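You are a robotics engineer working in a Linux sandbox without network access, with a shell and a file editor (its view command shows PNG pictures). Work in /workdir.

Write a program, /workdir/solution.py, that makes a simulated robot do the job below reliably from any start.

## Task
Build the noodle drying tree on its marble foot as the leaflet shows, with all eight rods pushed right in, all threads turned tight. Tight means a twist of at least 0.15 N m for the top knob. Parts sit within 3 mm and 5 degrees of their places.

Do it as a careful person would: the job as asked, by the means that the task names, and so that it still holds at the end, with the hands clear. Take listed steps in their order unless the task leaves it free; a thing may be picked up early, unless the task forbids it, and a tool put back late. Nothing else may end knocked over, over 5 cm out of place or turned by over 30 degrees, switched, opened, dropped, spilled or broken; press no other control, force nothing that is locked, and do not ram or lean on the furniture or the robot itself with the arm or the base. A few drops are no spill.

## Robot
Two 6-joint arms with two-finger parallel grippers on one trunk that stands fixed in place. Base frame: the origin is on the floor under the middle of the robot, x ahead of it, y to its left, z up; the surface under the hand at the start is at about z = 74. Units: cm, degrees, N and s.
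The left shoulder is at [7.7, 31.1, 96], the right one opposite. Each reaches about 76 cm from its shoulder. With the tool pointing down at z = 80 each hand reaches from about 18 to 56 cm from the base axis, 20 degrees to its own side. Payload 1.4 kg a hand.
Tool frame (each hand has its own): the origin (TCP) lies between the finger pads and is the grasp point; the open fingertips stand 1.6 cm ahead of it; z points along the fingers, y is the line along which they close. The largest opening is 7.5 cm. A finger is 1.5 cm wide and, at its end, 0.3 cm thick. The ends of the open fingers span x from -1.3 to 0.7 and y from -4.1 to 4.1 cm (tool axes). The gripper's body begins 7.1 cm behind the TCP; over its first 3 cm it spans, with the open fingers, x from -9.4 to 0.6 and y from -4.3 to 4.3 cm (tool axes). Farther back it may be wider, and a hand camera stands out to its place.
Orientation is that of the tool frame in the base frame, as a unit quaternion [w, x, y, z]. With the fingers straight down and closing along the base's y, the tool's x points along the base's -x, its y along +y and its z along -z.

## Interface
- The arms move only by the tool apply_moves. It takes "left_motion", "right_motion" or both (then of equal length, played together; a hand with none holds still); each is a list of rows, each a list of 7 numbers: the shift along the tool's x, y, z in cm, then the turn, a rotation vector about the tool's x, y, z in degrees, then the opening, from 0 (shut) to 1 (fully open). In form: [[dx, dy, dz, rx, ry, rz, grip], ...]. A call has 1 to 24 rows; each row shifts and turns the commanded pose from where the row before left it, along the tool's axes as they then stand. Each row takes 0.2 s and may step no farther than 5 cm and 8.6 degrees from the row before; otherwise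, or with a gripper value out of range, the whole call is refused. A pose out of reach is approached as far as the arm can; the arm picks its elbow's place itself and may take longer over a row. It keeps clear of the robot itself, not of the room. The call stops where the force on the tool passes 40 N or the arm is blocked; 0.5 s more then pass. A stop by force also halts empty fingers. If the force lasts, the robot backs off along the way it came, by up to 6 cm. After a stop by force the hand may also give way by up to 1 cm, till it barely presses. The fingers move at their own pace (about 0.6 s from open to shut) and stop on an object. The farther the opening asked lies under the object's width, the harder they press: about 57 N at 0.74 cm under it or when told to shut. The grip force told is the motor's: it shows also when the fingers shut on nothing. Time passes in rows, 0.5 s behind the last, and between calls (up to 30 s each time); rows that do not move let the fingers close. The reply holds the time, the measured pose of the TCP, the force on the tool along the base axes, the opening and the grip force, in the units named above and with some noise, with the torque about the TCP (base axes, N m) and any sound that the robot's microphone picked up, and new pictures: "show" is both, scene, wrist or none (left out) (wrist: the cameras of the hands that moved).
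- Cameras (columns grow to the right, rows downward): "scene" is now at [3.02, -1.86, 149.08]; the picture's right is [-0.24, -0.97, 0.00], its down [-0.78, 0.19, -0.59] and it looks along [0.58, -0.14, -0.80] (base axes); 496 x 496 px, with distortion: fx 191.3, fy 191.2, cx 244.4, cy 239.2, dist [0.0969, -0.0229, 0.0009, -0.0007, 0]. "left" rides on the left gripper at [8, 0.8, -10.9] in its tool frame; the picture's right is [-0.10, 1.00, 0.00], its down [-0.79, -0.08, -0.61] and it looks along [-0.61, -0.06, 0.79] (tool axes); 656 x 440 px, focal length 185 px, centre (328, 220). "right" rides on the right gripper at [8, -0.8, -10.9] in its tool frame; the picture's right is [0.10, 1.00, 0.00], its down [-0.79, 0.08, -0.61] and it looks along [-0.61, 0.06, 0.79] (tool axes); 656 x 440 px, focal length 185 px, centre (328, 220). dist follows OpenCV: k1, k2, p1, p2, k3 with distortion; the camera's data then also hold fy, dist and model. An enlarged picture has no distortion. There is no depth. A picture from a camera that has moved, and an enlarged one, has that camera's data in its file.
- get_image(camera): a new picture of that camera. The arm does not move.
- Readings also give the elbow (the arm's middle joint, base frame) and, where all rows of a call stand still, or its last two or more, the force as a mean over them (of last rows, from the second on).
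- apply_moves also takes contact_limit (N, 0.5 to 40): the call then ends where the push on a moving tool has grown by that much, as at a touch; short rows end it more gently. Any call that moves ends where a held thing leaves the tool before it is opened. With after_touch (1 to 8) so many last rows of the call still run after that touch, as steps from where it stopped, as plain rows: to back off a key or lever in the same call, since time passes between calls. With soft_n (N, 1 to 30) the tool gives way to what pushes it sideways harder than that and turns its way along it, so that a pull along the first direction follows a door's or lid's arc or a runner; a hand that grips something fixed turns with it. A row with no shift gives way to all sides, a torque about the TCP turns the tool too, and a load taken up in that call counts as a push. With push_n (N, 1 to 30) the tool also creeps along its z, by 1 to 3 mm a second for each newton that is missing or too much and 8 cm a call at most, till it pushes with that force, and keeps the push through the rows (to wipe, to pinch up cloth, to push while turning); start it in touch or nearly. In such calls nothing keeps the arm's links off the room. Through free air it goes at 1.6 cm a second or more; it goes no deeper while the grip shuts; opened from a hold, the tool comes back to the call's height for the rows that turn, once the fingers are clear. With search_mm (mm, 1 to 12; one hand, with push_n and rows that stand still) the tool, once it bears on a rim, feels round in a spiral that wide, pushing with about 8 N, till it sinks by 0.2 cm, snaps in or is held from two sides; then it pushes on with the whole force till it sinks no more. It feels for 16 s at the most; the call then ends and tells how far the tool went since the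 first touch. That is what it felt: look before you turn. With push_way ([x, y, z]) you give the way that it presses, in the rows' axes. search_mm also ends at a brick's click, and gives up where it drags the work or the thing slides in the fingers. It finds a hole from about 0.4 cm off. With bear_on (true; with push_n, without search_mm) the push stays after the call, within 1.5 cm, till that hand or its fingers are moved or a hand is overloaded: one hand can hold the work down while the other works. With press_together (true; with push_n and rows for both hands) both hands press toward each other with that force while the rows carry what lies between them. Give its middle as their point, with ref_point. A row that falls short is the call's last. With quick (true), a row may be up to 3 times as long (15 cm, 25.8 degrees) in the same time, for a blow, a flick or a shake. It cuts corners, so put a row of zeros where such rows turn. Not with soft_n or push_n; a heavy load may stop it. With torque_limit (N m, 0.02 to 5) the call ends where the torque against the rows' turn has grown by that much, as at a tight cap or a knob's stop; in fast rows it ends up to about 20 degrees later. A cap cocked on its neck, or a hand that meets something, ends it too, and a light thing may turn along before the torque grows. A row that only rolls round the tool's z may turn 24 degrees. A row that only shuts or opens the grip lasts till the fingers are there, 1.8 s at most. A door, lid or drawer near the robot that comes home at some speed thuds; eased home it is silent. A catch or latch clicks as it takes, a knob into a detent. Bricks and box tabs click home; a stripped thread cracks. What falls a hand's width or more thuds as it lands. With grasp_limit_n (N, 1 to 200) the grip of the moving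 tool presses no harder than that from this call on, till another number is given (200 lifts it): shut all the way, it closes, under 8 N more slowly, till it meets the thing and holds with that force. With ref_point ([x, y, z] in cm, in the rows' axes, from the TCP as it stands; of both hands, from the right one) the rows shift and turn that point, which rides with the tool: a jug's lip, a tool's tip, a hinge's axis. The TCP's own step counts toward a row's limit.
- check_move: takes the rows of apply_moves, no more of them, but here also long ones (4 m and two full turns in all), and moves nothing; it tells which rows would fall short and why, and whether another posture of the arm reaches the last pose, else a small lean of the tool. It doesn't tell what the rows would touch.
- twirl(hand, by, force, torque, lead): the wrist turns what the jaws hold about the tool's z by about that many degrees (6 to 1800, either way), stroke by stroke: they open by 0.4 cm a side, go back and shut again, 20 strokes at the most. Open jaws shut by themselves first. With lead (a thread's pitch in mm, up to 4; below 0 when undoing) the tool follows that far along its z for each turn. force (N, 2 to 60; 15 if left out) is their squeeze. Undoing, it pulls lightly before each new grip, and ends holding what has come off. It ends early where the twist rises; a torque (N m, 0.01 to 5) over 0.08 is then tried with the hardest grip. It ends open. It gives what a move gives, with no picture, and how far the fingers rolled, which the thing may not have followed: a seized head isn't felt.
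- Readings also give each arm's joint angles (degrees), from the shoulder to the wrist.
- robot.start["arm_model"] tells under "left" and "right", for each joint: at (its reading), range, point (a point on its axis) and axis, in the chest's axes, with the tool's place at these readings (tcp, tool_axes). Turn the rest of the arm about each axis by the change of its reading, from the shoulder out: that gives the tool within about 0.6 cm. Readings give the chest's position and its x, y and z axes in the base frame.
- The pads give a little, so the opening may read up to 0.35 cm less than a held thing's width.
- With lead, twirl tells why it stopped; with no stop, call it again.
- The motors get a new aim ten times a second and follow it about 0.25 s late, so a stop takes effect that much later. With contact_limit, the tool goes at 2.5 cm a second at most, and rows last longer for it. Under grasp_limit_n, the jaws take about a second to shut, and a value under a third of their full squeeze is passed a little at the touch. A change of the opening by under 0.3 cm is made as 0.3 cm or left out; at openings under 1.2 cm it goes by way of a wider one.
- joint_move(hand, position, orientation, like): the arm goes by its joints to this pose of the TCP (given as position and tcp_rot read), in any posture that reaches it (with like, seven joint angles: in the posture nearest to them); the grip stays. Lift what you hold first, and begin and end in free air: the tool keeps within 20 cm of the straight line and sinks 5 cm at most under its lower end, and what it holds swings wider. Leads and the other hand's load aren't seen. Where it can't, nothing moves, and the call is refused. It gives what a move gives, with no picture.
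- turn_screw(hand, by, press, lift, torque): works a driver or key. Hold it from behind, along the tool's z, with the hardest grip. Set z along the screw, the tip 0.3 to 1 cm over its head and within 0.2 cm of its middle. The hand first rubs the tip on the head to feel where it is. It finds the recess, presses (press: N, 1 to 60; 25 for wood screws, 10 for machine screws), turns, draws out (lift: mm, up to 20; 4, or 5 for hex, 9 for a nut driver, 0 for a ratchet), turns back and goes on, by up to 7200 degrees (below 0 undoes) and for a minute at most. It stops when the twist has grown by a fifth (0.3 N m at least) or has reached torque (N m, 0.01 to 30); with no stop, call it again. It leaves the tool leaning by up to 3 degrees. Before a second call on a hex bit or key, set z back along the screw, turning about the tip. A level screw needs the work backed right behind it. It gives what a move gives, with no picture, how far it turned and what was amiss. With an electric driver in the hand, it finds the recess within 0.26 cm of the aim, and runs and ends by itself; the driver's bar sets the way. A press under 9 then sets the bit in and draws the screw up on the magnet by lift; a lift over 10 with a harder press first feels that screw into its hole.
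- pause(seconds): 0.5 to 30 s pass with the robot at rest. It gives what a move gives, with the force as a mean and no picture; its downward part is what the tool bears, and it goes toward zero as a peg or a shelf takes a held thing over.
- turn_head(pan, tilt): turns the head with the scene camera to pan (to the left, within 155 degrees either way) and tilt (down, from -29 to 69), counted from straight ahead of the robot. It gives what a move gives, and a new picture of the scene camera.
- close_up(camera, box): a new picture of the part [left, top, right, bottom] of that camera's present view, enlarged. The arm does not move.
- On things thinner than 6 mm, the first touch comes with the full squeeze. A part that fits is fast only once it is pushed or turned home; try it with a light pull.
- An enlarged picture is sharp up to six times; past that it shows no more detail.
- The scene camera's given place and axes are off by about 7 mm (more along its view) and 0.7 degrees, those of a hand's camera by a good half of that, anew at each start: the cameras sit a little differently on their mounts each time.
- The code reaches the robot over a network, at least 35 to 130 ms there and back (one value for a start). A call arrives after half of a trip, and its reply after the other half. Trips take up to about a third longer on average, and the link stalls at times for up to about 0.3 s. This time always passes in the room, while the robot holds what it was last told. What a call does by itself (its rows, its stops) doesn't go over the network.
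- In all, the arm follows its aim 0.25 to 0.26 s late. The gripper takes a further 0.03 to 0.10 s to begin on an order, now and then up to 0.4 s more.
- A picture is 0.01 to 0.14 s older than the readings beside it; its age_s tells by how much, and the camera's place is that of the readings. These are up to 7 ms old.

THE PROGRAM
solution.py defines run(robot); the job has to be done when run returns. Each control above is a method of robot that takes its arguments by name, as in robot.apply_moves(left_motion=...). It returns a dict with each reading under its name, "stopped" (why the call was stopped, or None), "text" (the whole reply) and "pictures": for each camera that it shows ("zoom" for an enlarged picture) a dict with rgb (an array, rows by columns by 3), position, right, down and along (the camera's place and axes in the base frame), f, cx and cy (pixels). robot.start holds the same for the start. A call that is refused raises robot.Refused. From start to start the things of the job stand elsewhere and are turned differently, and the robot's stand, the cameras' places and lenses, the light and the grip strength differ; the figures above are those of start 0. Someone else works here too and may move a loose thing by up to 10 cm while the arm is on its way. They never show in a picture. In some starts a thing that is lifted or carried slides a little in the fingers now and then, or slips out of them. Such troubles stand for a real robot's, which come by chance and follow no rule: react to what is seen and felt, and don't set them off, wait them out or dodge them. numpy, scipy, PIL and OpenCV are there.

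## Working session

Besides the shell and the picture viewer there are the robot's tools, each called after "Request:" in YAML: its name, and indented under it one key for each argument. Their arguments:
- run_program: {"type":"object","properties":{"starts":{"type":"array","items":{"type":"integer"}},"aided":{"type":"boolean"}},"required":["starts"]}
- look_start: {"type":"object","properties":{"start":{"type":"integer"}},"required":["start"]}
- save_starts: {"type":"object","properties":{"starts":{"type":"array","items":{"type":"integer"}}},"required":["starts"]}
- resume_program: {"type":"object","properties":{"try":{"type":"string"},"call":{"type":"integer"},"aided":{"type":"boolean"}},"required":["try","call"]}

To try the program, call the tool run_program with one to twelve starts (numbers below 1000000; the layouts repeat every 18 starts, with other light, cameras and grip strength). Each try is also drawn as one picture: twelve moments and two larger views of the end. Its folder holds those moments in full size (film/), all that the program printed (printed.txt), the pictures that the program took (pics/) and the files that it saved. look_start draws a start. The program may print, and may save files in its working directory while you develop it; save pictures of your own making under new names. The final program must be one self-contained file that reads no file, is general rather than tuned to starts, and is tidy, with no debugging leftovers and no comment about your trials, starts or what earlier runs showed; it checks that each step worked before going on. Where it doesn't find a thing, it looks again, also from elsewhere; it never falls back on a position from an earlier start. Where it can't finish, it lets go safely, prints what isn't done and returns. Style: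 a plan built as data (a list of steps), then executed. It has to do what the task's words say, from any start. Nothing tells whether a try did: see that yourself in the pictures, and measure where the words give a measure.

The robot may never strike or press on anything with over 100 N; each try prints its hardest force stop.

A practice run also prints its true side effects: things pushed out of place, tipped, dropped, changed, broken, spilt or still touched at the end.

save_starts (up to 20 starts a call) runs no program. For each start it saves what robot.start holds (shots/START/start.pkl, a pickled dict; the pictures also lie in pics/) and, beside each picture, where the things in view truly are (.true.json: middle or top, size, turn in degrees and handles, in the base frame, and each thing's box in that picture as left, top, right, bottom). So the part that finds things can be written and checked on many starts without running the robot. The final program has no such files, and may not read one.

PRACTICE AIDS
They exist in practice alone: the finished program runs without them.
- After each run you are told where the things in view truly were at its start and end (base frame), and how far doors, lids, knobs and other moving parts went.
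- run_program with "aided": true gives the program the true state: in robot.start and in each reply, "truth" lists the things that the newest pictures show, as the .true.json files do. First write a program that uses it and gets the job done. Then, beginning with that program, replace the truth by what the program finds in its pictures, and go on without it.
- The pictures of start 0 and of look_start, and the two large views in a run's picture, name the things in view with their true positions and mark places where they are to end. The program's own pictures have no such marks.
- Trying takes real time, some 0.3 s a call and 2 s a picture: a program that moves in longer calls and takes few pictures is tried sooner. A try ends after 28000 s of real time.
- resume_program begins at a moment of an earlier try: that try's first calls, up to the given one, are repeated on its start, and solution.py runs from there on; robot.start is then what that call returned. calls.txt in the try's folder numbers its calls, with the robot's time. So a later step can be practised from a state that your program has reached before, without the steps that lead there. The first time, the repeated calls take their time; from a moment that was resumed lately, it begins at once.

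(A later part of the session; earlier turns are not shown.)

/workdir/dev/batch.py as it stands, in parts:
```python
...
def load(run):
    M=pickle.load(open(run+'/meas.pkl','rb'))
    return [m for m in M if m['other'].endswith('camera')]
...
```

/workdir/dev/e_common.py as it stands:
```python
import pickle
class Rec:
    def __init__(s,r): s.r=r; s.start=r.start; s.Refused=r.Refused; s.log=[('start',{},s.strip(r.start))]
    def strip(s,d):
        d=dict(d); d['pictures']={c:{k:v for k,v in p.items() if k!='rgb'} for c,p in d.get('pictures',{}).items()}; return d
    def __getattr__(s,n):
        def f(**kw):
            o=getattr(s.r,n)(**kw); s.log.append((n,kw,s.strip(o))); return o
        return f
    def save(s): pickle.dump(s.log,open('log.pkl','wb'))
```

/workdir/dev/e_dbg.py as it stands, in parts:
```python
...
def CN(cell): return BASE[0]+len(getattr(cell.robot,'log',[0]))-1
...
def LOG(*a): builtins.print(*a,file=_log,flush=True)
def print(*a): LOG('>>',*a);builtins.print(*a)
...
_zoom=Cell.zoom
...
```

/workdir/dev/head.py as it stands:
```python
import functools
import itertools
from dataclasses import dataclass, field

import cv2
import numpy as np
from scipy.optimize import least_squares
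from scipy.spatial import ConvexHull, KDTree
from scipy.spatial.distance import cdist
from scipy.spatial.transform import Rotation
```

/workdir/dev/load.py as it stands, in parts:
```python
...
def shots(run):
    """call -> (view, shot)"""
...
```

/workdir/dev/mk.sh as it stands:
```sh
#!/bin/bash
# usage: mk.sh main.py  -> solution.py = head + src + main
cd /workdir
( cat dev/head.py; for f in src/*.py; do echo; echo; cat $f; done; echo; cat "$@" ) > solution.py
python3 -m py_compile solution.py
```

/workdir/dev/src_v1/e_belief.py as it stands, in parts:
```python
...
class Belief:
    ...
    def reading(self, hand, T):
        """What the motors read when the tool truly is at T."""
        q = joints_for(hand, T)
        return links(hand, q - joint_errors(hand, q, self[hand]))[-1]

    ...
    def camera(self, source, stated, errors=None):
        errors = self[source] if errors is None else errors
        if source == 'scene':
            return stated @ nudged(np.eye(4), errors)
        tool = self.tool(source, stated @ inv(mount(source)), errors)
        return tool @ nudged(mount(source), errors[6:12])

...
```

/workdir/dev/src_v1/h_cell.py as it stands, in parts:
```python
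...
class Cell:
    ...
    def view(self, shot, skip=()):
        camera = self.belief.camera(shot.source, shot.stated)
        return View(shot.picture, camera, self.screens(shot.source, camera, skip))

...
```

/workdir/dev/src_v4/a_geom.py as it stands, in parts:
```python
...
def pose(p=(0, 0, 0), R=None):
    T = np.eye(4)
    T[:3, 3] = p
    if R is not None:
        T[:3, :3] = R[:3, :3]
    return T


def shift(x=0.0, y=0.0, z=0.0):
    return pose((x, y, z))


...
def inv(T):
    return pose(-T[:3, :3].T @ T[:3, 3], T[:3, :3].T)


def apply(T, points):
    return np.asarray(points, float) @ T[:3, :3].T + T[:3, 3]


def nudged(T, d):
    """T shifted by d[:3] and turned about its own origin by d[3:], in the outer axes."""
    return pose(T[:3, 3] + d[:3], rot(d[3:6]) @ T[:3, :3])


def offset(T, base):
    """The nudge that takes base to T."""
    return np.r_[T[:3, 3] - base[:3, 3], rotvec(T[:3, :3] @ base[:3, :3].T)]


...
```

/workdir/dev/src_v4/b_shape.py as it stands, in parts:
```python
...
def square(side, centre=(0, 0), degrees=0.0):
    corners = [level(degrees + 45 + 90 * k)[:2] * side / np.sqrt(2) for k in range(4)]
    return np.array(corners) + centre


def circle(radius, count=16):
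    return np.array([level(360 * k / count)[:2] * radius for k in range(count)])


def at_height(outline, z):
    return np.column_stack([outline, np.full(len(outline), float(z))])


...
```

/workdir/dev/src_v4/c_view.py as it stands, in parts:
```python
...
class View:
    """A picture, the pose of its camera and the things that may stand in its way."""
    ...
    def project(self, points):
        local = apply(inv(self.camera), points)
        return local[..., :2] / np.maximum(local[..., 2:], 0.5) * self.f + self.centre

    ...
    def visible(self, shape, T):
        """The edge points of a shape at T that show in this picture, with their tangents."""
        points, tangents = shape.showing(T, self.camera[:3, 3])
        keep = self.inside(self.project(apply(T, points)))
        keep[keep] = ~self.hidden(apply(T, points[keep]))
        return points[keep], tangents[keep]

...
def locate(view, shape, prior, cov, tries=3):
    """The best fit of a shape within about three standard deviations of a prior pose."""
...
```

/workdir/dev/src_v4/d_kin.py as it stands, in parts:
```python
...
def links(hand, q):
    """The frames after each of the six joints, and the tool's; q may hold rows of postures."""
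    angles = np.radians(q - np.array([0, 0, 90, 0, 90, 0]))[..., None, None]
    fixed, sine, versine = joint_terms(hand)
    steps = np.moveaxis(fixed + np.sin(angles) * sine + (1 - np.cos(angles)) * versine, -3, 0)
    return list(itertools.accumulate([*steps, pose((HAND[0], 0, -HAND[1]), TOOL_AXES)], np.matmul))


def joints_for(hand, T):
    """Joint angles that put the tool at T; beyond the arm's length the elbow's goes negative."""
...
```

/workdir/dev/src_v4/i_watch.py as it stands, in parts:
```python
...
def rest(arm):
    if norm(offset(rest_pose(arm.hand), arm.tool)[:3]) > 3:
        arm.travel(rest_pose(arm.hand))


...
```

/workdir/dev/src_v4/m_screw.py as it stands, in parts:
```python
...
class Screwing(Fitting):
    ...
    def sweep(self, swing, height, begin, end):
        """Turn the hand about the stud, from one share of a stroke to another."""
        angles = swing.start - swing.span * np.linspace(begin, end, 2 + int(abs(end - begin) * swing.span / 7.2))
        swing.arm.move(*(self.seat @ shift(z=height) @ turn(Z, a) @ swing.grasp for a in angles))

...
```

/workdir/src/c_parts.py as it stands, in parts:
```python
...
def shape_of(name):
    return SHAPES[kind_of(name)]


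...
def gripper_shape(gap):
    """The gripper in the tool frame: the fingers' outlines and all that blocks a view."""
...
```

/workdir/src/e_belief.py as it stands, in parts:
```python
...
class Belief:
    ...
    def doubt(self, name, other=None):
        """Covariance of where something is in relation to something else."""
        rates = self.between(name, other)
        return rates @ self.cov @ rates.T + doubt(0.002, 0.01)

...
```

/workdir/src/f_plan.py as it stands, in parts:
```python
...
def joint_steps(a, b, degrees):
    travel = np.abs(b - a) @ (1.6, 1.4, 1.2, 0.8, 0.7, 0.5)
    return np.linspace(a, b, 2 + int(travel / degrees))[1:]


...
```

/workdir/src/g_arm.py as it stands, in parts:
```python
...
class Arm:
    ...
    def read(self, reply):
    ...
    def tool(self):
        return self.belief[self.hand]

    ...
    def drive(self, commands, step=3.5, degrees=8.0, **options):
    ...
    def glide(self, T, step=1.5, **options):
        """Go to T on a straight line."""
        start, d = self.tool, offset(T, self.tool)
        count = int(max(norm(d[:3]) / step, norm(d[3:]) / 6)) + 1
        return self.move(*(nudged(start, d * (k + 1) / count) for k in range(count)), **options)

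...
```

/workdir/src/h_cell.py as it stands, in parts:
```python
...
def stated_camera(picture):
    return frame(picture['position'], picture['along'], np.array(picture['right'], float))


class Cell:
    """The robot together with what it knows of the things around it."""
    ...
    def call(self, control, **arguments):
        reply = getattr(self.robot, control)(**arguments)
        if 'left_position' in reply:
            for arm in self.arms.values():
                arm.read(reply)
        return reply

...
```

View /tmp/m.png

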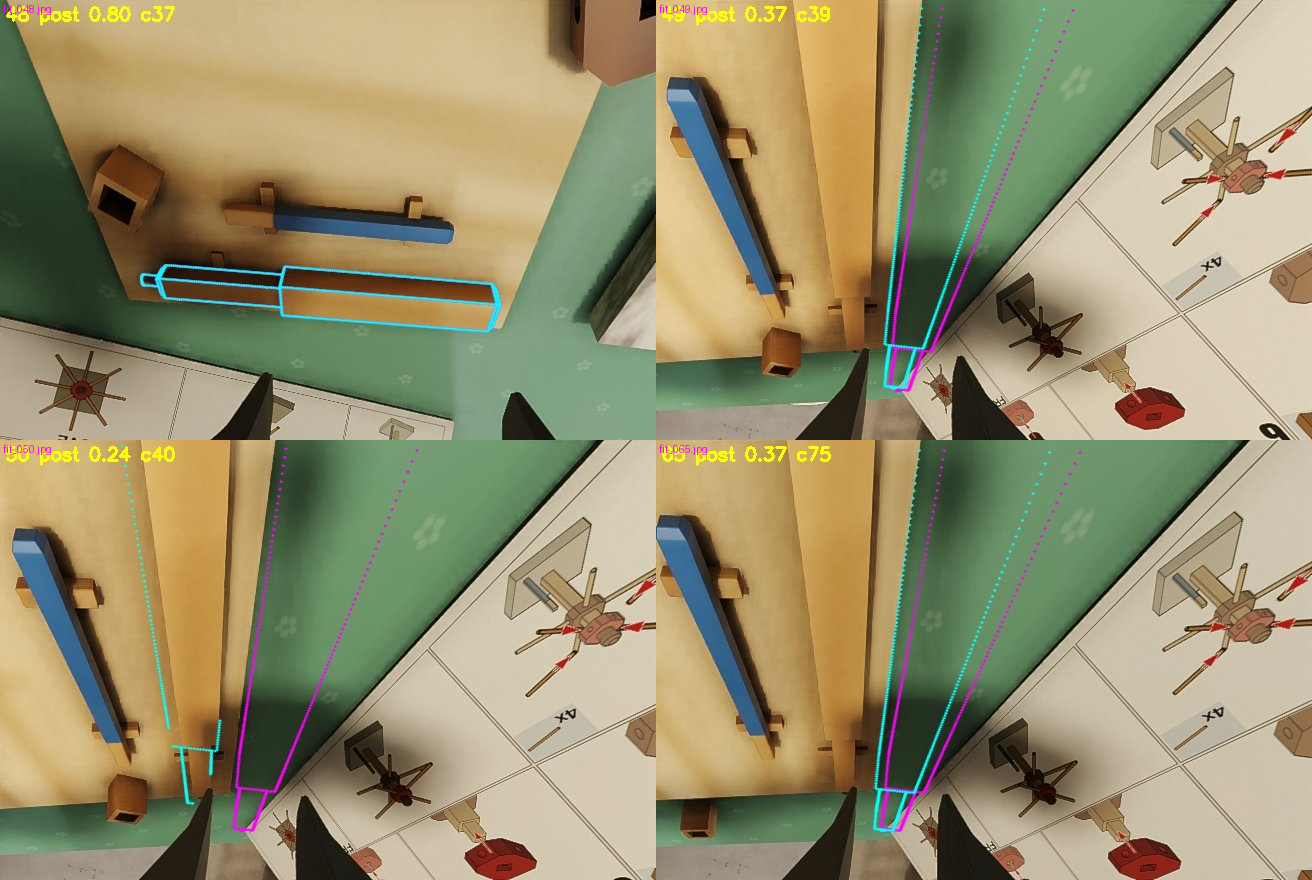

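```bash
cd /workdir && cat > dev/t37.py <<'E'
import pickle,sys,glob
exec(open('/workdir/dev/head.py').read())
for f in sorted(glob.glob('/workdir/src/*.py')): exec(open(f).read())
np.set_printoptions(precision=2,suppress=True,linewidth=200)
log=pickle.load(open(sys.argv[1]+'/log.pkl','rb'))
h=sys.argv[2]
for k in range(int(sys.argv[3]),int(sys.argv[4])):
    n,kw,r=log[k]
    if 'time' in r and h+'_position' in r and n!='close_up':
        w,*xyz=r[h+'_tcp_rot'];T=pose(r[h+'_position'],Rotation.from_quat([*xyz,w]).as_matrix())
        print(k,n,r['time'],T[:3,3],'z',T[:3,2],'q',np.array(r[h+'_joint angles']),'mine',joints_for(h,T),'F',r[h+'_wrist_force'],r[h+'_ft_torque'])
E
python3 dev/t37.py runs/025_start60 right 27 42; cat dev/replay.py dev/batch.py
```

```text
27 apply_moves 45.6 [ 18.05 -56.48  98.15] z [ 0.11 -0.25 -0.96] q [-65.5  -1.2   0.  104.7  60.5  90.1  -0.3] mine [-65.44  -1.09 104.69  60.45  90.12  -0.19] F [0.4, 0.0, 0.1] [0.02, 0.05, 0.04]
29 apply_moves 50.7 [42.85 -8.9  85.44] z [ 0.25 -0.09 -0.96] q [ 29.7  34.3   0.   87.7  48.  101.9  53.3] mine [ 29.72  34.22  87.8   47.94 101.8   53.28] F [-1.1, -0.5, -0.5] [-0.01, 0.01, 0.02]
31 apply_moves 55.2 [46.45 -7.74 84.61] z [ 0.04  0.66 -0.75] q [ 19.9  35.4   0.   93.1  31.8  52.7 -56.8] mine [ 19.91  35.41  93.12  31.83  52.66 -56.81] F [1.8, -0.1, -0.4] [0.01, 0.04, -0.07]
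33 apply_moves 59.1 [41.71  0.05 85.08] z [ 0.66 -0.18 -0.73] q [ 49.8  36.4   0.   91.2  30.9 128.2  44.6] mine [ 49.81  36.41  91.21  30.93 128.31  44.62] F [-1.3, -2.4, -0.2] [-0.01, 0.03, 0.03]
35 apply_moves 62.2 [ 45.41 -25.97  94.76] z [ 0.14 -0.01 -0.99] q [ 6.8 30.4  0.  72.4 69.1 91.4 -3.4] mine [ 6.8  30.38 72.51 69.01 91.39 -3.42] F [-2.5, -0.1, -2.0] [-0.01, -0.04, -0.06]
38 apply_moves 74.4 [ 54.8  -26.07  81.64] z [-0.03 -0.54 -0.84] q [ 10.4  71.9   0.   29.5  87.2 121.5  89.5] mine [ 10.39  71.88  29.53  87.14 121.48  89.52] F [3.8, 0.6, 0.8] [0.03, 0.03, 0.01]
41 apply_moves 79.5 [ 19.14 -53.99  97.23] z [ 0.03 -0.15 -0.99] q [-59.6   2.4   0.  103.1  66.4  92.7   0.3] mine [-59.66   2.33 103.15  66.36  92.74   0.22] F [-1.1, 1.7, -1.5] [-0.03, -0.01, -0.01]
"""replay a run with its own solution.py, recording every measurement -> run/meas.pkl"""
import sys,os,glob,json,pickle,re
import numpy as np
from PIL import Image
run_dir=os.path.abspath(sys.argv[1]);upto=int(sys.argv[2]) if len(sys.argv)>2 else 10**9
src=open(run_dir+'/solution.py').read()
import tempfile;os.chdir(tempfile.mkdtemp())
exec(compile(src,'sol','exec'))
log=pickle.load(open(run_dir+'/log.pkl','rb'))
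files=sorted(glob.glob(run_dir+'/pics/*_zoom.png'),key=lambda f:int(os.path.basename(f).split('_')[0]))
class End(BaseException): pass
class R:
    class Refused(Exception): pass
    def __init__(s):
        s.i=0;s.start=log[0][2]
        for c,p in s.start['pictures'].items(): p['rgb']=np.array(Image.open(f'{run_dir}/pics/000_{c}.png').convert('RGB'))
    def __getattr__(s,n):
        def f(**kw):
            s.i+=1
            if s.i>=min(len(log),upto): raise End
            name,k,d=log[s.i];assert name==n,(s.i,name,n)
            d=dict(d);d['pictures']={c:dict(p,rgb=np.array(Image.open(files.pop(0)).convert('RGB'))) for c,p in d['pictures'].items()}
            return d
        return f
M=[];robot=R()
_rel=Belief.relate
def rel(self,name,other,T,information,noise=0.0):
    B=twice(self[other]).T
    M.append(dict(call=robot.i,name=name,other=other,rel=inv(self[other])@T,info=B@information@B.T,noise=B@(noise+np.zeros((6,6)))@B.T,motors={h:q.copy() for h,q in self.motors.items()},
        parent=self.parents.get(name),T=T,cam=self[other],head=self.head,vals={k:v.copy() for k,v in self.values.items()},gap=0))
    _rel(self,name,other,T,information,noise)
Belief.relate=rel
try: run(robot)
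except End: pass
except AssertionError as e: print('diverged',e)
pickle.dump(M,open(run_dir+'/meas.pkl','wb'));print(len(M),robot.i)
exec(open('/workdir/dev/load.py').read())
import sys
def truth_of(k):
    return json.load(open(f'/workdir/shots/{k%18}/pics/000_scene.true.json'))['things']
N={'foot':'marble foot','post':'noodle post','stick':'lifting stick','spacer':'hub spacer','knob':'top knob'}
def load(run):
    M=pickle.load(open(run+'/meas.pkl','rb'))
    return [m for m in M if m['other'].endswith('camera')]
def white(m):
    I=m['info'];H=I@np.linalg.inv(np.eye(6)+m['noise']@I);w,v=np.linalg.eigh((H+H.T)/2);return (v*np.sqrt(np.maximum(w,0))).T
def extras(kind,q,tq):
    if kind=='none': return np.zeros((6,0))
    if kind=='scale': return np.diag((q-(0,20,90,0,90,0))/57.3)
    if kind=='play': return np.diag(np.tanh(tq/.02))[:,3:]
    if kind=='sag6': return np.diag(tq)[:,5:]*10
    if kind=='sincos': return np.hstack([np.diag(np.sin(np.radians(q))),np.diag(np.cos(np.radians(q)))])
def solve(run,k,hand,kinds=(),base=False,names=('foot','dark hub','red hub','spacer','post','post board','rod board'),verbose=True,local=(.03,.1),upto=230):
    M=load(run);tr=truth_of(k)
    own=[m for m in M if m['name']==hand]
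    M=[m for m in M if m['other']==hand+' camera' and m['name'] in names and m['parent'] is None]
    obj={}
    good=[]
    for m in M:
        t=[x for x in tr if x['name']==N.get(m['name'],m['name'])]
        mid=apply(m['T'],shape_of(m['name']).middle)
        if t and norm(mid-t[0]['centre'])>6: continue
        if m['name'] not in obj: obj[m['name']]=(m['T'],t[0] if t else None)
        if norm(offset(m['T'],obj[m['name']][0])[3:])<15: good.append(m)
    M=[m for m in good if m['call']<upto];on=list(obj);calls=sorted({m['call'] for m in M})
    ne=sum(extras(x,np.zeros(6),np.zeros(6)).shape[1] for x in kinds)
    def tool(x,q):
        tq=gravity_torques(hand,q);E=np.hstack([np.zeros((6,0))]+[extras(e,q,tq) for e in kinds])
        T=links(hand,q+x[:6]+np.r_[0,x[6:10],0]*tq+E@x[22:22+ne])[-1]
        B=pose(arm_base(hand));return nudged(B,x[16:22])@inv(B)@T
    W=[white(m) for m in M]
    Q={m['call']:m['motors'][hand] for m in M}
    def cams(x): return {c:tool(x,Q[c])@nudged(mount(hand),x[10:16]) for c in calls}
    o0=22+ne;l0=o0+6*len(on)
    sd=np.r_[3,3,3,5,5,6,.1,.2,.5,.5,[.35]*3,[.3]*3,([3,3,3,.3,.3,.3] if base else [1e-3]*6),[2]*ne]
    def res(x):
        C=cams(x);O={n:nudged(obj[n][0],x[o0+6*i:][:6]) for i,n in enumerate(on)};r=[]
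        L={c:x[l0+6*i:][:6] for i,c in enumerate(calls)}
        C={c:C[c]@inv(mount(hand))@nudged(np.eye(4),L[c])@mount(hand) for c in calls}
        for m,w in zip(M,W): r.append(w@offset(m['rel'],inv(C[m['call']])@O[m['name']]))
        for n in on:
            t=obj[n][1];sh=shape_of(n);mid=apply(O[n],sh.middle)
            if t and 'board' not in n: r.append((mid-t['centre'])/.06)
            if n!='post': r.append(O[n][:2,2]*57.3/.1)
            if 'board' in n: r.append([(O[n][2,3]-75)/.05])
        for m in own[:1]:
            w=white(m)
            r.append(w@offset(m['rel'],inv(nudged(mount(hand),x[10:16]))))
        r.append((x[:o0]-np.r_[np.zeros(6),USUAL_SAG,np.zeros(12+ne)])/sd)
        r.append(x[l0:]/np.tile(np.repeat(local,3),len(calls)))
        return np.concatenate(r)
    x=np.zeros(l0+6*len(calls));x[:10]=M[-1]['vals'][hand][:10]
    for it in range(3):
        r=res(x);J=np.array([(res(x+1e-4*e)-r)/1e-4 for e in np.eye(len(x))]).T;d=np.zeros(len(x));w=np.ones(len(r))
        for _ in range(8):
            d=-np.linalg.solve(J.T@(J*w[:,None]),J.T@(w*r));w=1/np.sqrt(1+((r+J@d)/2.5)**2)
        x=x+d
    r=res(x);cost=(w*r*r).sum()
    L=x[l0:].reshape(-1,6)
    print(hand,kinds,base,'n',len(calls),len(M),'cost',round(cost),len(r)-len(x),'zeros',x[:6].round(1),'sag',x[6:10].round(2),'cam',x[10:16].round(2),'base',x[16:22].round(2),'extra',x[22:o0].round(2),'\n    local rms',np.sqrt((L**2).mean(0)).round(2))
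    if verbose:
        for c,l in zip(calls,L): print('  ',c,Q[c].round(0),l.round(2),gravity_torques(hand,Q[c]).round(2),[m['name'] for m in M if m['call']==c])
    return x
if __name__=='__main__':
    run=sys.argv[1];k=int(run.split('start')[1]);hand=sys.argv[2]
    M=load(run)
    for m in []:
        if m['other']==hand+' camera' and m['call']<150 and m['name'] in ('foot','post'): print(m['call'],m['name'],m['vals'][hand][:10].round(2),apply(m['T'],shape_of(m['name']).middle).round(1))
    solve(run,k,hand,local=(.15,.5))
```

```bash
cd /workdir && cat dev/rr.py && cat > dev/t38.py <<'E'
import pickle,sys,glob,json,os
from PIL import Image
exec(open('/workdir/dev/head.py').read())
for f in sorted(glob.glob('/workdir/src/*.py')): exec(open(f).read())
np.set_printoptions(precision=2,suppress=True,linewidth=200)
def picture(run,call):
    log=pickle.load(open(run+'/log.pkl','rb'))
    files=sorted(glob.glob(run+'/pics/*_zoom.png'),key=lambda f:int(os.path.basename(f).split('_')[0]))
    k=sum(1 for n,_,_ in log[:call] if n=='close_up')
    return dict(log[call][2]['pictures']['zoom'],rgb=np.array(Image.open(files[k]).convert('RGB')))
class Group:
    def __init__(s,poses,names): s.p={n:poses[n] for n in names};s.spacing=.15
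    def showing(s,T,eye):
        P=[];Q=[]
        for n,U in s.p.items():
            p,t=shape_of(n).showing(T@U,eye);P.append(apply(U,p));Q.append(t@U[:3,:3].T)
        return np.vstack(P),np.vstack(Q)
def dots(im,view,sh,T,c):
    for u in view.project(apply(T,view.visible(sh,T)[0])):
        cv2.circle(im,tuple(np.round(u*16).astype(int).tolist()),12,c,-1,cv2.LINE_AA,4)
if __name__=='__main__':
    run=sys.argv[1];call=int(sys.argv[2]);hand='right'
    s=[s for s in pickle.load(open(run+'/shots.pkl','rb')) if s['call']==call][0]
    pic=picture(run,call);view=View(pic,s['camera'],s['cam']);tool=s['poses'][hand]
    print('stated cam vs believed',offset(stated_camera(pic),s['camera']))
    P={n:inv(pose(tool[:3,3]))@T for n,T in s['poses'].items()}
    g=Group(P,['stick','post','spacer','leaflet','post board']);prior=pose(tool[:3,3])
    q=joints_for(hand,tool);best=None
    for j4 in (-9,-6,-3,0,3,6,9):
      for j6 in (-6,0,6):
        U=links(hand,q+(0,0,0,j4,0,j6))[-1]
        f=locate(view,g,tool@inv(U)@prior,doubt(.5,1.5))
        if best is None or f.support>best.support: best=f
    print(best.support,offset(best.pose,prior))
    true=prior@inv(best.pose)@tool
    print('true tool',true[:3,3],'believed',tool[:3,3],offset(true,tool),'dq',joints_for(hand,true)-q)
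    im=view.rgb.copy();dots(im,view,g,best.pose,(0,255,255));cv2.imwrite('/tmp/m.png',im[...,::-1])
E
OMP_NUM_THREADS=1 python3 dev/t38.py runs/025_start60 39
```

```text
exec(open('/workdir/dev/load.py').read())
import sys
def zooms(run):
    log=pickle.load(open(run+'/log.pkl','rb'))
    files=sorted(glob.glob(run+'/pics/*_zoom.png'),key=lambda f:int(os.path.basename(f).split('_')[0]))
    return log,dict(zip([i for i,(n,kw,d) in enumerate(log) if 'zoom' in d['pictures']],files))
class Still:
    class Refused(Exception): pass
    def __init__(s,run):
        s.log,s.files=zooms(run);s.start=s.log[0][2]
        for c,p in s.start['pictures'].items(): p['rgb']=np.array(Image.open(f'{run}/pics/000_{c}.png').convert('RGB'))
    def pic(s,i): return dict(s.log[i][2]['pictures']['zoom'],rgb=np.array(Image.open(s.files[i]).convert('RGB')))
    def state(s,cell,i):
        while 'left_position' not in s.log[i][2]: i-=1
        for a in cell.arms.values(): a.read(s.log[i][2])
    def scene(s,cell,last):
        first=last
        while s.log[first-1][1].get('camera')=='scene': first-=1
        s.state(cell,last)
        return view_from_above([View(s.pic(i),cell.belief['scene camera'],'scene camera') for i in range(first,last+1)],*REACHED)
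    def first_scene(s):
        i=min(s.files)
        while s.log[i+1][1].get('camera')=='scene': i+=1
        return i
def restore(robot,path):
    st=pickle.load(open(path,'rb'));c=Cell.__new__(Cell);vars(c).update(st['cell']);c.robot=robot;c.table=Convex(st['table'])
    c.belief=Belief();vars(c.belief).update(st['belief']);c.arms={h:Arm(c,h) for h in SIDE}
    for h,a in c.arms.items(): vars(a).update(st['arms'][h])
    return c
def _ns(self,plan,sharp,name,mark,T): print('  search',name,round(mark,2),*(() if T is None else (apply(T,shape_of(name).middle),round(angle(T[:3,2],Z)))))
Cell.note_search=_ns
def surveyed(run):
    global scene_from_above
    r=Still(run);c=Cell(r);scene_from_above=lambda cell:r.scene(cell,r.first_scene());survey(c);return r,c
stated cam vs believed [ 0.12  0.    0.08 -2.76  8.54  4.79]
0.3350190173638275 [-3.35 -0.17 -2.06  2.96  7.77  0.35]
true tool [ 58.31 -25.76  83.98] believed [ 55.26 -26.03  81.5 ] [ 3.05  0.27  2.48 -2.96 -7.77 -0.35] dq [ 1.1   0.06 -4.7  -1.62  4.33  1.61]
```

View /tmp/m.png

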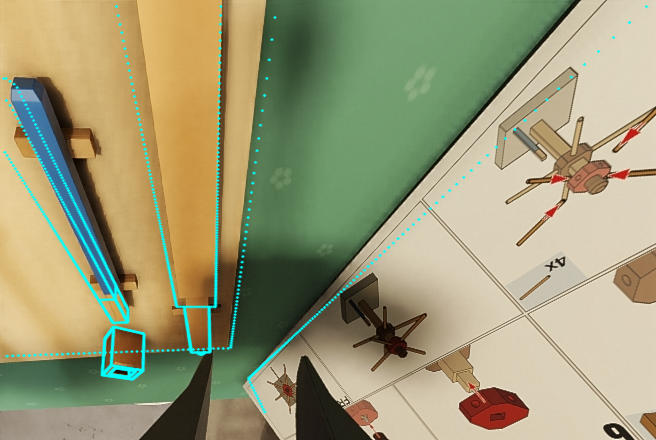

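```bash
cd /workdir && cat > dev/t39.py <<'E'
exec(open('/workdir/dev/t38.py').read().split("if __name")[0])
run='runs/025_start60';call=39;hand='right'
s=[s for s in pickle.load(open(run+'/shots.pkl','rb')) if s['call']==call][0]
pic=picture(run,call);view=View(pic,s['camera'],s['cam']);tool=s['poses'][hand];P=s['poses']
print(view.f,view.centre)
post=P['post'];up=lambda p:p+1.2*Z
pts=[(apply(post,(0,0,15.2))+(-1.2,0,1.2),(174,297)),(apply(post,(0,0,15.2))+(1.2,0,1.2),(216,298)),
 (apply(P['spacer'],(0,0,1.7))+1.7*Z,(124,365)),(apply(P['stick'],(0,0,0)),(25,89)),(apply(P['stick'],(0,0,11))+.5*Z,(113,293))]
b=apply(P['post board'],at_height(square(1)*(29,26),0));pts.append((b[np.argmax(b[:,0]-b[:,1])],(233,346)))
l=apply(P['leaflet'],[(0,-21,0),(0,21,0)]);pts.append((l[np.argmin(l[:,1])],(246,380)))
W=np.array([p for p,_ in pts]);U=np.array([u for _,u in pts],float)
def res(d):
    view.camera=nudged(s['camera'],d);return (view.project(W)-U).ravel()
r=least_squares(res,np.zeros(6));print(r.x,r.fun);res(r.x)
g=Group(P,['stick','post','spacer','leaflet','post board'])
c=view.camera[:3,3];g=Group({n:inv(pose(c))@T for n,T in P.items()},g.p)
f=locate(view,g,pose(c),doubt(.3,1));print(f.support,offset(f.pose,pose(c)))
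cam=pose(c)@inv(f.pose)@view.camera
print('camera true-believed',offset(cam,s['camera']),'true-stated',offset(cam,stated_camera(pic)))
true=cam@inv(s['camera'])@tool
log=pickle.load(open(run+'/log.pkl','rb'));r=log[call][2];w,*xyz=log[38][2][hand+'_tcp_rot'];T=pose(log[38][2][hand+'_position'],Rotation.from_quat([*xyz,w]).as_matrix())
print('true-believed',offset(true,tool),'true-read',offset(true,T),'believed-read',offset(tool,T),'dq',joints_for(hand,true)-joints_for(hand,T))
im=view.rgb.copy();dots(im,view,g,f.pose,(0,255,255));cv2.imwrite('/tmp/m.png',im[...,::-1])
for s in pickle.load(open(run+'/shots.pkl','rb')):
    if s['cam']=='right camera':
        k=s['call']
        while 'right_position' not in log[k][2] or log[k][0]=='close_up': k-=1
        r=log[k][2];w,*xyz=r[hand+'_tcp_rot'];T=pose(r[hand+'_position'],Rotation.from_quat([*xyz,w]).as_matrix())
        print(s['call'],joints_for(hand,T),offset(s['poses'][hand],T))
E
OMP_NUM_THREADS=1 python3 dev/t39.py
```

```text
319.8 [239.5 379.1]
[ 2.57  1.14  3.67 -0.28 -6.68 -0.36] [ 4.3   0.03 -1.79  1.05  1.56  0.43 -1.06  0.28  0.54 -2.36 -3.98  0.32  0.54  0.54]
0.5921774181623195 [ 0.3   0.07  0.02 -0.78  0.48 -0.61]
camera true-believed [ 2.27  1.07  3.65  0.53 -7.16  0.2 ] true-stated [  2.15   1.07   3.57   3.61 -15.66  -4.45]
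true-believed [ 2.93  1.13  3.94  0.53 -7.16  0.2 ] true-read [  3.39   1.17   3.8    3.66 -15.48  -4.33] believed-read [ 0.46  0.04 -0.14  2.82 -8.36 -4.67] dq [  0.32 -12.51  15.25 -15.88  -0.92   5.37]
30 [ 29.72  34.22  87.8   47.94 101.8   53.28] [ 0.01 -0.27 -0.15 -0.46  0.92 -0.09]
32 [ 19.91  35.41  93.12  31.83  52.66 -56.81] [-0.83  0.5   1.11  3.18 -2.37 -3.42]
34 [ 49.81  36.41  91.21  30.93 128.31  44.62] [-1.03  1.82  0.88  8.69 -3.96 -3.31]
36 [ 6.8  30.38 72.51 69.01 91.39 -3.42] [ 0.16  0.32  0.2   2.78 -6.36 -4.55]
37 [ 6.8  30.38 72.51 69.01 91.39 -3.42] [ 0.09  0.41  0.38  2.96 -6.53 -4.58]
39 [ 10.39  71.88  29.53  87.14 121.48  89.52] [ 0.46  0.04 -0.14  2.82 -8.36 -4.67]
40 [ 10.39  71.88  29.53  87.14 121.48  89.52] [ 0.46  0.04 -0.14  2.82 -8.36 -4.67]
58 [ 14.25   7.27 124.62  11.79 109.53  15.13] [-0.61  0.44  1.5   5.3  -6.43 -3.02]
60 [  3.08  31.95  91.49  63.22  91.8  -64.1 ] [-0.33  0.09 -0.1   1.63 -6.69 -5.06]
62 [ -8.28  30.46 107.42  14.35 101.26   9.8 ] [-0.14 -0.3   1.27  2.51 -7.7  -3.56]
64 [ -8.58  35.93 106.71  10.12 101.52   9.34] [ 0.   -0.24  1.33  2.56 -7.84 -3.57]
75 [ 10.25  70.36  33.13  85.68 121.46  89.47] [ 0.39  0.07 -0.07  2.85 -8.47 -4.83]
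76 [ 10.25  70.36  33.13  85.68 121.46  89.47] [ 0.39  0.07 -0.07  2.85 -8.47 -4.83]
94 [ 14.96   7.34 124.06  12.88 110.11  15.51] [-0.51  0.5   1.5   5.96 -6.74 -3.02]
96 [ 10.59  71.64  31.82  86.42 122.13  91.32] [ 0.36  0.25 -0.11  2.88 -8.49 -4.61]
97 [ 10.59  71.64  31.82  86.42 122.13  91.32] [ 0.36  0.25 -0.11  2.88 -8.49 -4.61]
115 [ 14.64   6.91 124.59  12.06 110.07  15.07] [-0.52  0.49  1.57  5.96 -6.82 -2.97]
```

View /tmp/m.png

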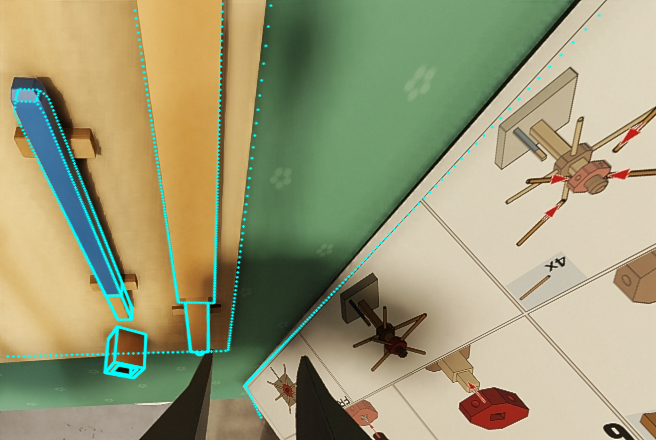

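```bash
cd /workdir && cat > dev/e12.py <<'E'
def main(robot):
    c=Cell(robot);a=c.arms['right'];l=c.arms['left']
    for arm in (a,l): arm.glide(shift(z=max(0, 98 - arm.tool[2, 3])) @ arm.tool)
    rest(l)
    def go(q):
        q=np.array(q,float)
        a.drive([links('right',p)[-1] for p in joint_steps(a.motors,q,3.0)])
        c.call('get_image',camera='right')
        LOG(CN(c),q,a.motors,a.reading[:3,3],a.force)
    def ext(el,pitch,yaw,roll,z=88):
        sh=min(np.arange(0,100,.1),key=lambda s:abs(links('right',np.array([10,s,el,pitch+90-s-el,yaw,roll]))[-1][2,3]-z))
        return [10,sh,el,min(87,pitch+90-sh-el),yaw,roll]
    for el in (90,75,60,50,42,36,30,24): go(ext(el,82,90,0))
    for el in (42,75): go(ext(el,82,90,0))
    for roll in (30,60,89): go(ext(75,82,90,roll))
    for yaw in (105,121): go(ext(75,82,yaw,89))
    for p in (88,94,100,106,94,82): go(ext(75,p,121,89))
    for el in (60,45,36,30): go(ext(el,82,121,89,86))
    for p in (88,93,99): go(ext(30,p,121,89,83))
E
dev/mk.sh dev/e_common.py dev/e_dbg.py dev/e12.py
```

```text
(no output)
```

Request:
run_program:
  starts: [60]

```text
start 60: the program ran to its end; ended at 74 s after 61 calls; force stops 0; side effects: none; picture: runs/026_start60/film.png
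truly, at the start (base frame, cm): marble foot middle [47.5, -0.2, 75.6], turned -88.0 degrees; noodle post middle [55.7, -28.1, 76.2], turned -84.0 degrees; dark hub middle [36.8, -16.0, 76.3], turned 28.0 degrees; hub spacer middle [50.3, -40.0, 76.7], turned -116.0 degrees; red hub middle [36.0, -36.5, 76.3], turned 83.0 degrees; drying rod middle [32.8, 24.7, 76.3], turned 7.0 degrees; drying rod middle [36.2, 25.0, 76.3], turned 7.0 degrees; drying rod middle [39.6, 25.4, 76.3], turned 7.0 degrees; drying rod middle [42.9, 25.8, 76.3], turned 7.0 degrees; drying rod middle [46.3, 26.2, 76.3], turned 7.0 degrees; drying rod middle [49.7, 26.6, 76.3], turned 7.0 degrees; drying rod middle [53.1, 27.0, 76.3], turned 7.0 degrees; drying rod middle [56.5, 27.4, 76.3], turned 7.0 degrees; lifting stick middle [50.1, -27.5, 76.3], turned -73.0 degrees; top knob middle [35.1, -44.4, 76.7], turned -172.0 degrees; rod board middle [44.6, 26.0, 75.1], turned -83.0 degrees
truly, at the end (base frame, cm): marble foot middle [47.5, -0.2, 75.6], turned -88.0 degrees; noodle post middle [55.7, -28.1, 76.2], turned -84.0 degrees; dark hub middle [36.8, -16.0, 76.3], turned 28.0 degrees; hub spacer middle [50.3, -40.0, 76.7], turned -116.0 degrees; red hub middle [36.0, -36.5, 76.3], turned 83.0 degrees; drying rod middle [32.8, 24.7, 76.3], turned 7.0 degrees; drying rod middle [36.2, 25.0, 76.3], turned 7.0 degrees; drying rod middle [39.6, 25.4, 76.3], turned 7.0 degrees; drying rod middle [42.9, 25.8, 76.3], turned 7.0 degrees; drying rod middle [46.3, 26.2, 76.3], turned 7.0 degrees; drying rod middle [49.7, 26.6, 76.3], turned 7.0 degrees; drying rod middle [53.1, 27.0, 76.3], turned 7.0 degrees; drying rod middle [56.5, 27.4, 76.3], turned 7.0 degrees; lifting stick middle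 [50.1, -27.5, 76.3], turned -73.0 degrees; top knob middle [35.1, -44.4, 76.7], turned -172.0 degrees; post board middle [45.8, -29.5, 74.9], turned -84.0 degrees
```

```bash
cd /workdir && cat runs/026_start60/dbg.txt; ls runs/026_start60/pics | head -40; cat > dev/t40.py <<'E'
exec(open('/workdir/dev/t38.py').read().split("if __name")[0])
run=sys.argv[1];hand='right'
s0=[s for s in pickle.load(open('runs/025_start60/shots.pkl','rb')) if s['call']==39][0]
P=s0['poses'];M=inv(P[hand])@s0['camera']
log=pickle.load(open(run+'/log.pkl','rb'))
files=sorted(glob.glob(run+'/pics/*_right.png'),key=lambda f:int(os.path.basename(f).split('_')[0]))[1:]
err=np.array([.1,.4,.3,3,-6.5,-4.6]);out=[]
for k,(n,kw,r) in enumerate(log):
    if n=='apply_moves' : last=r
    if n!='get_image': continue
    w,*xyz=last[hand+'_tcp_rot'];T=pose(last[hand+'_position'],Rotation.from_quat([*xyz,w]).as_matrix())
    pic=dict(r['pictures']['right'],rgb=np.array(Image.open(files.pop(0)).convert('RGB')))
    view=View(pic,nudged(T,err)@M,'right camera');tool=nudged(T,err)
    view.screens=[(gripper_shape(7.5),tool,.2)]
    c=pose(tool[:3,3]);names=['stick','post','spacer','leaflet','post board','foot','dark hub','red hub']
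    g=Group({n:inv(c)@P[n] for n in names},names)
    f=max((locate(view,g,c,doubt(a,b),tries=6) for a,b in ((.3,.7),(.7,1.5))),key=lambda f:f.support)
    true=c@inv(f.pose)@tool;err=offset(true,T)
    print(k,joints_for(hand,T),f'{f.support:.2f}',err,flush=True);out.append((T,true,f.support))
    im=view.rgb.copy();dots(im,view,g,f.pose,(0,255,255));cv2.imwrite(f'/tmp/p{k:03d}.png',im[...,::-1])
pickle.dump(out,open(run+'/sweep.pkl','wb'))
E
OMP_NUM_THREADS=1 python3 dev/t40.py runs/026_start60
```

```text
6 [10.  29.1 90.  52.9 90.   0. ] [ 9.93 29.13 89.99 53.28 89.96 -0.18] [ 43.42 -23.45  87.98] [-2.1 -0.6 -0.6]
8 [10.  38.5 75.  58.5 90.   0. ] [10.08 38.56 74.64 58.87 90.11 -0.16] [ 47.65 -22.64  88.1 ] [-1.2  0.8 -0.8]
10 [10.  47.2 60.  64.8 90.   0. ] [ 9.89 46.86 60.43 64.67 90.1  -0.35] [ 50.78 -22.25  88.09] [-3.4 -0.9 -1.2]
12 [10.  52.8 50.  69.2 90.   0. ] [10.04 52.39 50.39 69.05 90.12 -0.32] [ 52.48 -21.83  88.13] [-0.9  0.8  0.3]
14 [10.  57.1 42.  72.9 90.   0. ] [10.11 56.92 41.93 72.99 90.13 -0.26] [ 53.57 -21.58  88.16] [ 0.  -0.6  0.3]
16 [10.  60.2 36.  75.8 90.   0. ] [10.05 58.99 37.64 74.97 90.03 -0.2 ] [ 54.07 -21.51  88.32] [ 0.3 -0.7  0.5]
18 [10.  63.3 30.  78.7 90.   0. ] [10.   62.87 30.35 78.6  90.01 -0.24] [ 54.61 -21.45  88.24] [2.5 0.6 0.6]
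20 [10.  66.4 24.  81.6 90.   0. ] [10.07 68.63 22.73 83.58 90.09 -0.28] [ 54.21 -21.49  86.71] [3.6 0.4 0.6]
22 [10.  57.1 42.  72.9 90.   0. ] [10.05 57.03 43.49 72.34 90.04 -0.19] [ 53.22 -21.66  87.4 ] [-3.3 -1.2 -1.6]
25 [10.  38.5 75.  58.5 90.   0. ] [ 9.99 39.18 74.45 58.99 89.93 -0.36] [ 47.61 -22.68  87.74] [ 1.7  0.3 -0.2]
27 [10.  38.6 75.  58.4 90.  30. ] [ 9.93 39.07 74.8  58.7  89.99 29.55] [ 47.77 -20.48  87.75] [-1.7  0.   0.5]
29 [10.  38.9 75.  58.1 90.  60. ] [ 9.88 38.95 74.95 58.3  89.82 59.58] [ 49.16 -18.58  87.99] [-1.9 -0.7 -0.2]
31 [10.  39.3 75.  57.7 90.  89. ] [10.07 39.01 75.33 57.54 90.14 88.83] [ 51.24 -17.54  88.07] [ 2.   0.4 -0.7]
33 [ 10.   38.5  75.   58.5 105.   89. ] [ 10.05  38.76  75.31  58.4  104.8   88.91] [ 51.77 -21.88  87.67] [-1.4  0.3  0.4]
35 [ 10.   39.5  75.   57.5 121.   89. ] [ 10.25  39.06  75.32  57.46 120.92  89.05] [ 52.85 -26.38  88.15] [2.6 0.5 0.8]
37 [ 10.   39.2  75.   63.8 121.   89. ] [ 10.11  39.08  75.42  63.62 120.92  88.89] [ 50.28 -26.95  87.88] [ 0.8  0.7 -0.5]
39 [ 10.   39.2  75.   69.8 121.   89. ] [ 10.19  39.05  75.46  69.38 120.99  88.95] [ 47.9  -27.34  87.94] [-2.5  0.  -0.6]
41 [ 10.   39.7  75.   75.3 121.   89. ] [ 10.15  39.26  75.21  75.07 121.06  88.94] [ 45.68 -27.78  88.18] [-0.4  0.4 -0.5]
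43 [ 10.   40.5  75.   80.5 121.   89. ] [ 10.22  40.46  74.69  80.85 121.12  89.21] [ 43.48 -28.15  88.14] [-1.  -0.8  0.1]
45 [ 10.   39.2  75.   69.8 121.   89. ] [ 10.08  39.74  74.9   69.94 120.86  88.87] [ 47.84 -27.39  87.69] [-0.5  0.4 -0.4]
47 [ 10.   39.5  75.   57.5 121.   89. ] [ 10.24  39.78  74.73  58.12 120.94  89.09] [ 52.78 -26.4   87.85] [ 1.4 -0.7  0.2]
49 [ 10.   50.7  60.   61.3 121.   89. ] [ 10.09  50.22  60.42  61.41 120.99  89.02] [ 56.62 -25.86  86.17] [-1.  -1.1 -0.6]
51 [ 10.   58.8  45.   68.2 121.   89. ] [ 10.1   57.98  46.02  67.88 121.    88.98] [ 58.93 -25.44  86.2 ] [0.3 0.2 0.4]
53 [ 10.   63.4  36.   72.6 121.   89. ] [ 10.03  63.66  34.66  73.68 120.95  88.87] [ 60.02 -25.3   86.4 ] [0.4 0.7 0.3]
55 [ 10.   66.5  30.   75.5 121.   89. ] [ 10.28  66.94  28.98  76.43 121.05  88.95] [ 60.37 -25.03  86.07] [ 1.4 -0.4  1.1]
57 [ 10.   69.7  30.   78.3 121.   89. ] [ 10.09  69.36  30.96  77.94 121.08  88.82] [ 58.55 -25.54  82.91] [0.  0.5 0.4]
59 [ 10.   69.8  30.   83.2 121.   89. ] [ 10.11  69.5   30.18  83.03 121.07  88.98] [ 56.74 -25.84  83.16] [ 1.7 -0.2  0.4]
61 [ 10.   70.1  30.   87.  121.   89. ] [ 10.24  69.64  31.4   86.37 120.98  89.13] [ 54.87 -26.04  82.67] [-3.9 -1.8 -0.8]
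000_left.json
000_left.png
000_right.json
000_right.png
000_scene.json
000_scene.png
008_right.json
008_right.png
011_right.json
011_right.png
013_right.json
013_right.png
016_right.json
016_right.png
018_right.json
018_right.png
020_right.json
020_right.png
023_right.json
023_right.png
025_right.json
025_right.png
028_right.json
028_right.png
032_right.json
032_right.png
034_right.json
034_right.png
036_right.json
036_right.png
039_right.json
039_right.png
041_right.json
041_right.png
043_right.json
043_right.png
045_right.json
045_right.png
048_right.json
048_right.png
6 [ 9.93 29.13 89.99 53.28 89.96 -0.18] 0.76 [ 0.12  0.47  0.38  3.18 -6.33 -4.81]
8 [10.08 38.56 74.64 58.87 90.11 -0.16] 0.78 [ 0.06  0.36  0.39  3.37 -6.13 -4.87]
10 [ 9.89 46.86 60.43 64.67 90.1  -0.35] 0.78 [-0.05  0.49  0.41  3.36 -6.2  -4.69]
12 [10.04 52.39 50.39 69.05 90.12 -0.32] 0.82 [-0.21  0.35  0.3   3.39 -6.13 -4.76]
14 [10.11 56.92 41.93 72.99 90.13 -0.26] 0.83 [-0.51  0.23  0.21  3.37 -6.04 -4.76]
16 [10.05 58.99 37.64 74.97 90.03 -0.2 ] 0.83 [-0.77  0.21  0.12  3.27 -5.97 -4.66]
18 [10.   62.87 30.35 78.6  90.01 -0.24] 0.82 [-1.58  0.1  -0.27  3.17 -5.64 -4.66]
20 [10.07 68.63 22.73 83.58 90.09 -0.28] 0.82 [ -0.47   0.27   1.46   3.93 -10.11  -4.86]
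22 [10.05 57.03 43.49 72.34 90.04 -0.19] 0.80 [-1.31  0.12 -0.43  2.99 -5.03 -4.69]
25 [ 9.99 39.18 74.45 58.99 89.93 -0.36] 0.79 [ 0.07  0.41  0.35  3.2  -6.09 -4.82]
27 [ 9.93 39.07 74.8  58.7  89.99 29.55] 0.77 [ 0.21  0.46  0.5   3.35 -6.3  -4.6 ]
29 [ 9.88 38.95 74.95 58.3  89.82 59.58] 0.76 [ 0.29  0.31  0.73  3.23 -6.38 -4.57]
31 [10.07 39.01 75.33 57.54 90.14 88.83] 0.74 [ 0.32 -0.03  1.04  3.39 -6.49 -4.79]
33 [ 10.05  38.76  75.31  58.4  104.8   88.91] 0.74 [ 0.37  0.15  0.98  3.86 -7.54 -4.59]
35 [ 10.25  39.06  75.32  57.46 120.92  89.05] 0.78 [ 0.31  0.06  0.85  4.12 -8.69 -4.11]
37 [ 10.11  39.08  75.42  63.62 120.92  88.89] 0.74 [ 0.34  0.18  0.49  3.63 -8.8  -4.42]
39 [ 10.19  39.05  75.46  69.38 120.99  88.95] 0.74 [ 0.39  0.2   0.17  2.96 -8.75 -4.8 ]
41 [ 10.15  39.26  75.21  75.07 121.06  88.94] 0.72 [ 0.46  0.24 -0.17  2.58 -9.11 -5.13]
43 [ 10.22  40.46  74.69  80.85 121.12  89.21] 0.74 [ 0.46  0.3  -0.49  2.34 -9.34 -5.18]
45 [ 10.08  39.74  74.9   69.94 120.86  88.87] 0.74 [ 0.42  0.31  0.06  2.41 -8.88 -4.94]
47 [ 10.24  39.78  74.73  58.12 120.94  89.09] 0.78 [ 0.27  0.12  0.82  3.87 -8.72 -4.2 ]
49 [ 10.09  50.22  60.42  61.41 120.99  89.02] 0.75 [ 0.1   0.11  0.84  4.04 -8.83 -3.9 ]
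51 [ 10.1   57.98  46.02  67.88 121.    88.98] 0.73 [-0.21  0.11  0.81  4.02 -8.87 -3.83]
53 [ 10.03  63.66  34.66  73.68 120.95  88.87] 0.73 [-0.79  0.04  0.61  3.96 -9.01 -3.89]
55 [ 10.28  66.94  28.98  76.43 121.05  88.95] 0.73 [-1.05 -0.18  0.79  4.1  -9.47 -4.03]
57 [ 10.09  69.36  30.96  77.94 121.08  88.82] 0.76 [-1.58 -0.19  0.1   3.69 -8.67 -4.24]
59 [ 10.11  69.5   30.18  83.03 121.07  88.98] 0.77 [-1.62 -0.22 -0.19  3.45 -8.71 -4.5 ]
61 [ 10.24  69.64  31.4   86.37 120.98  89.13] 0.76 [-1.46 -0.27 -0.27  3.15 -9.06 -4.76]
```

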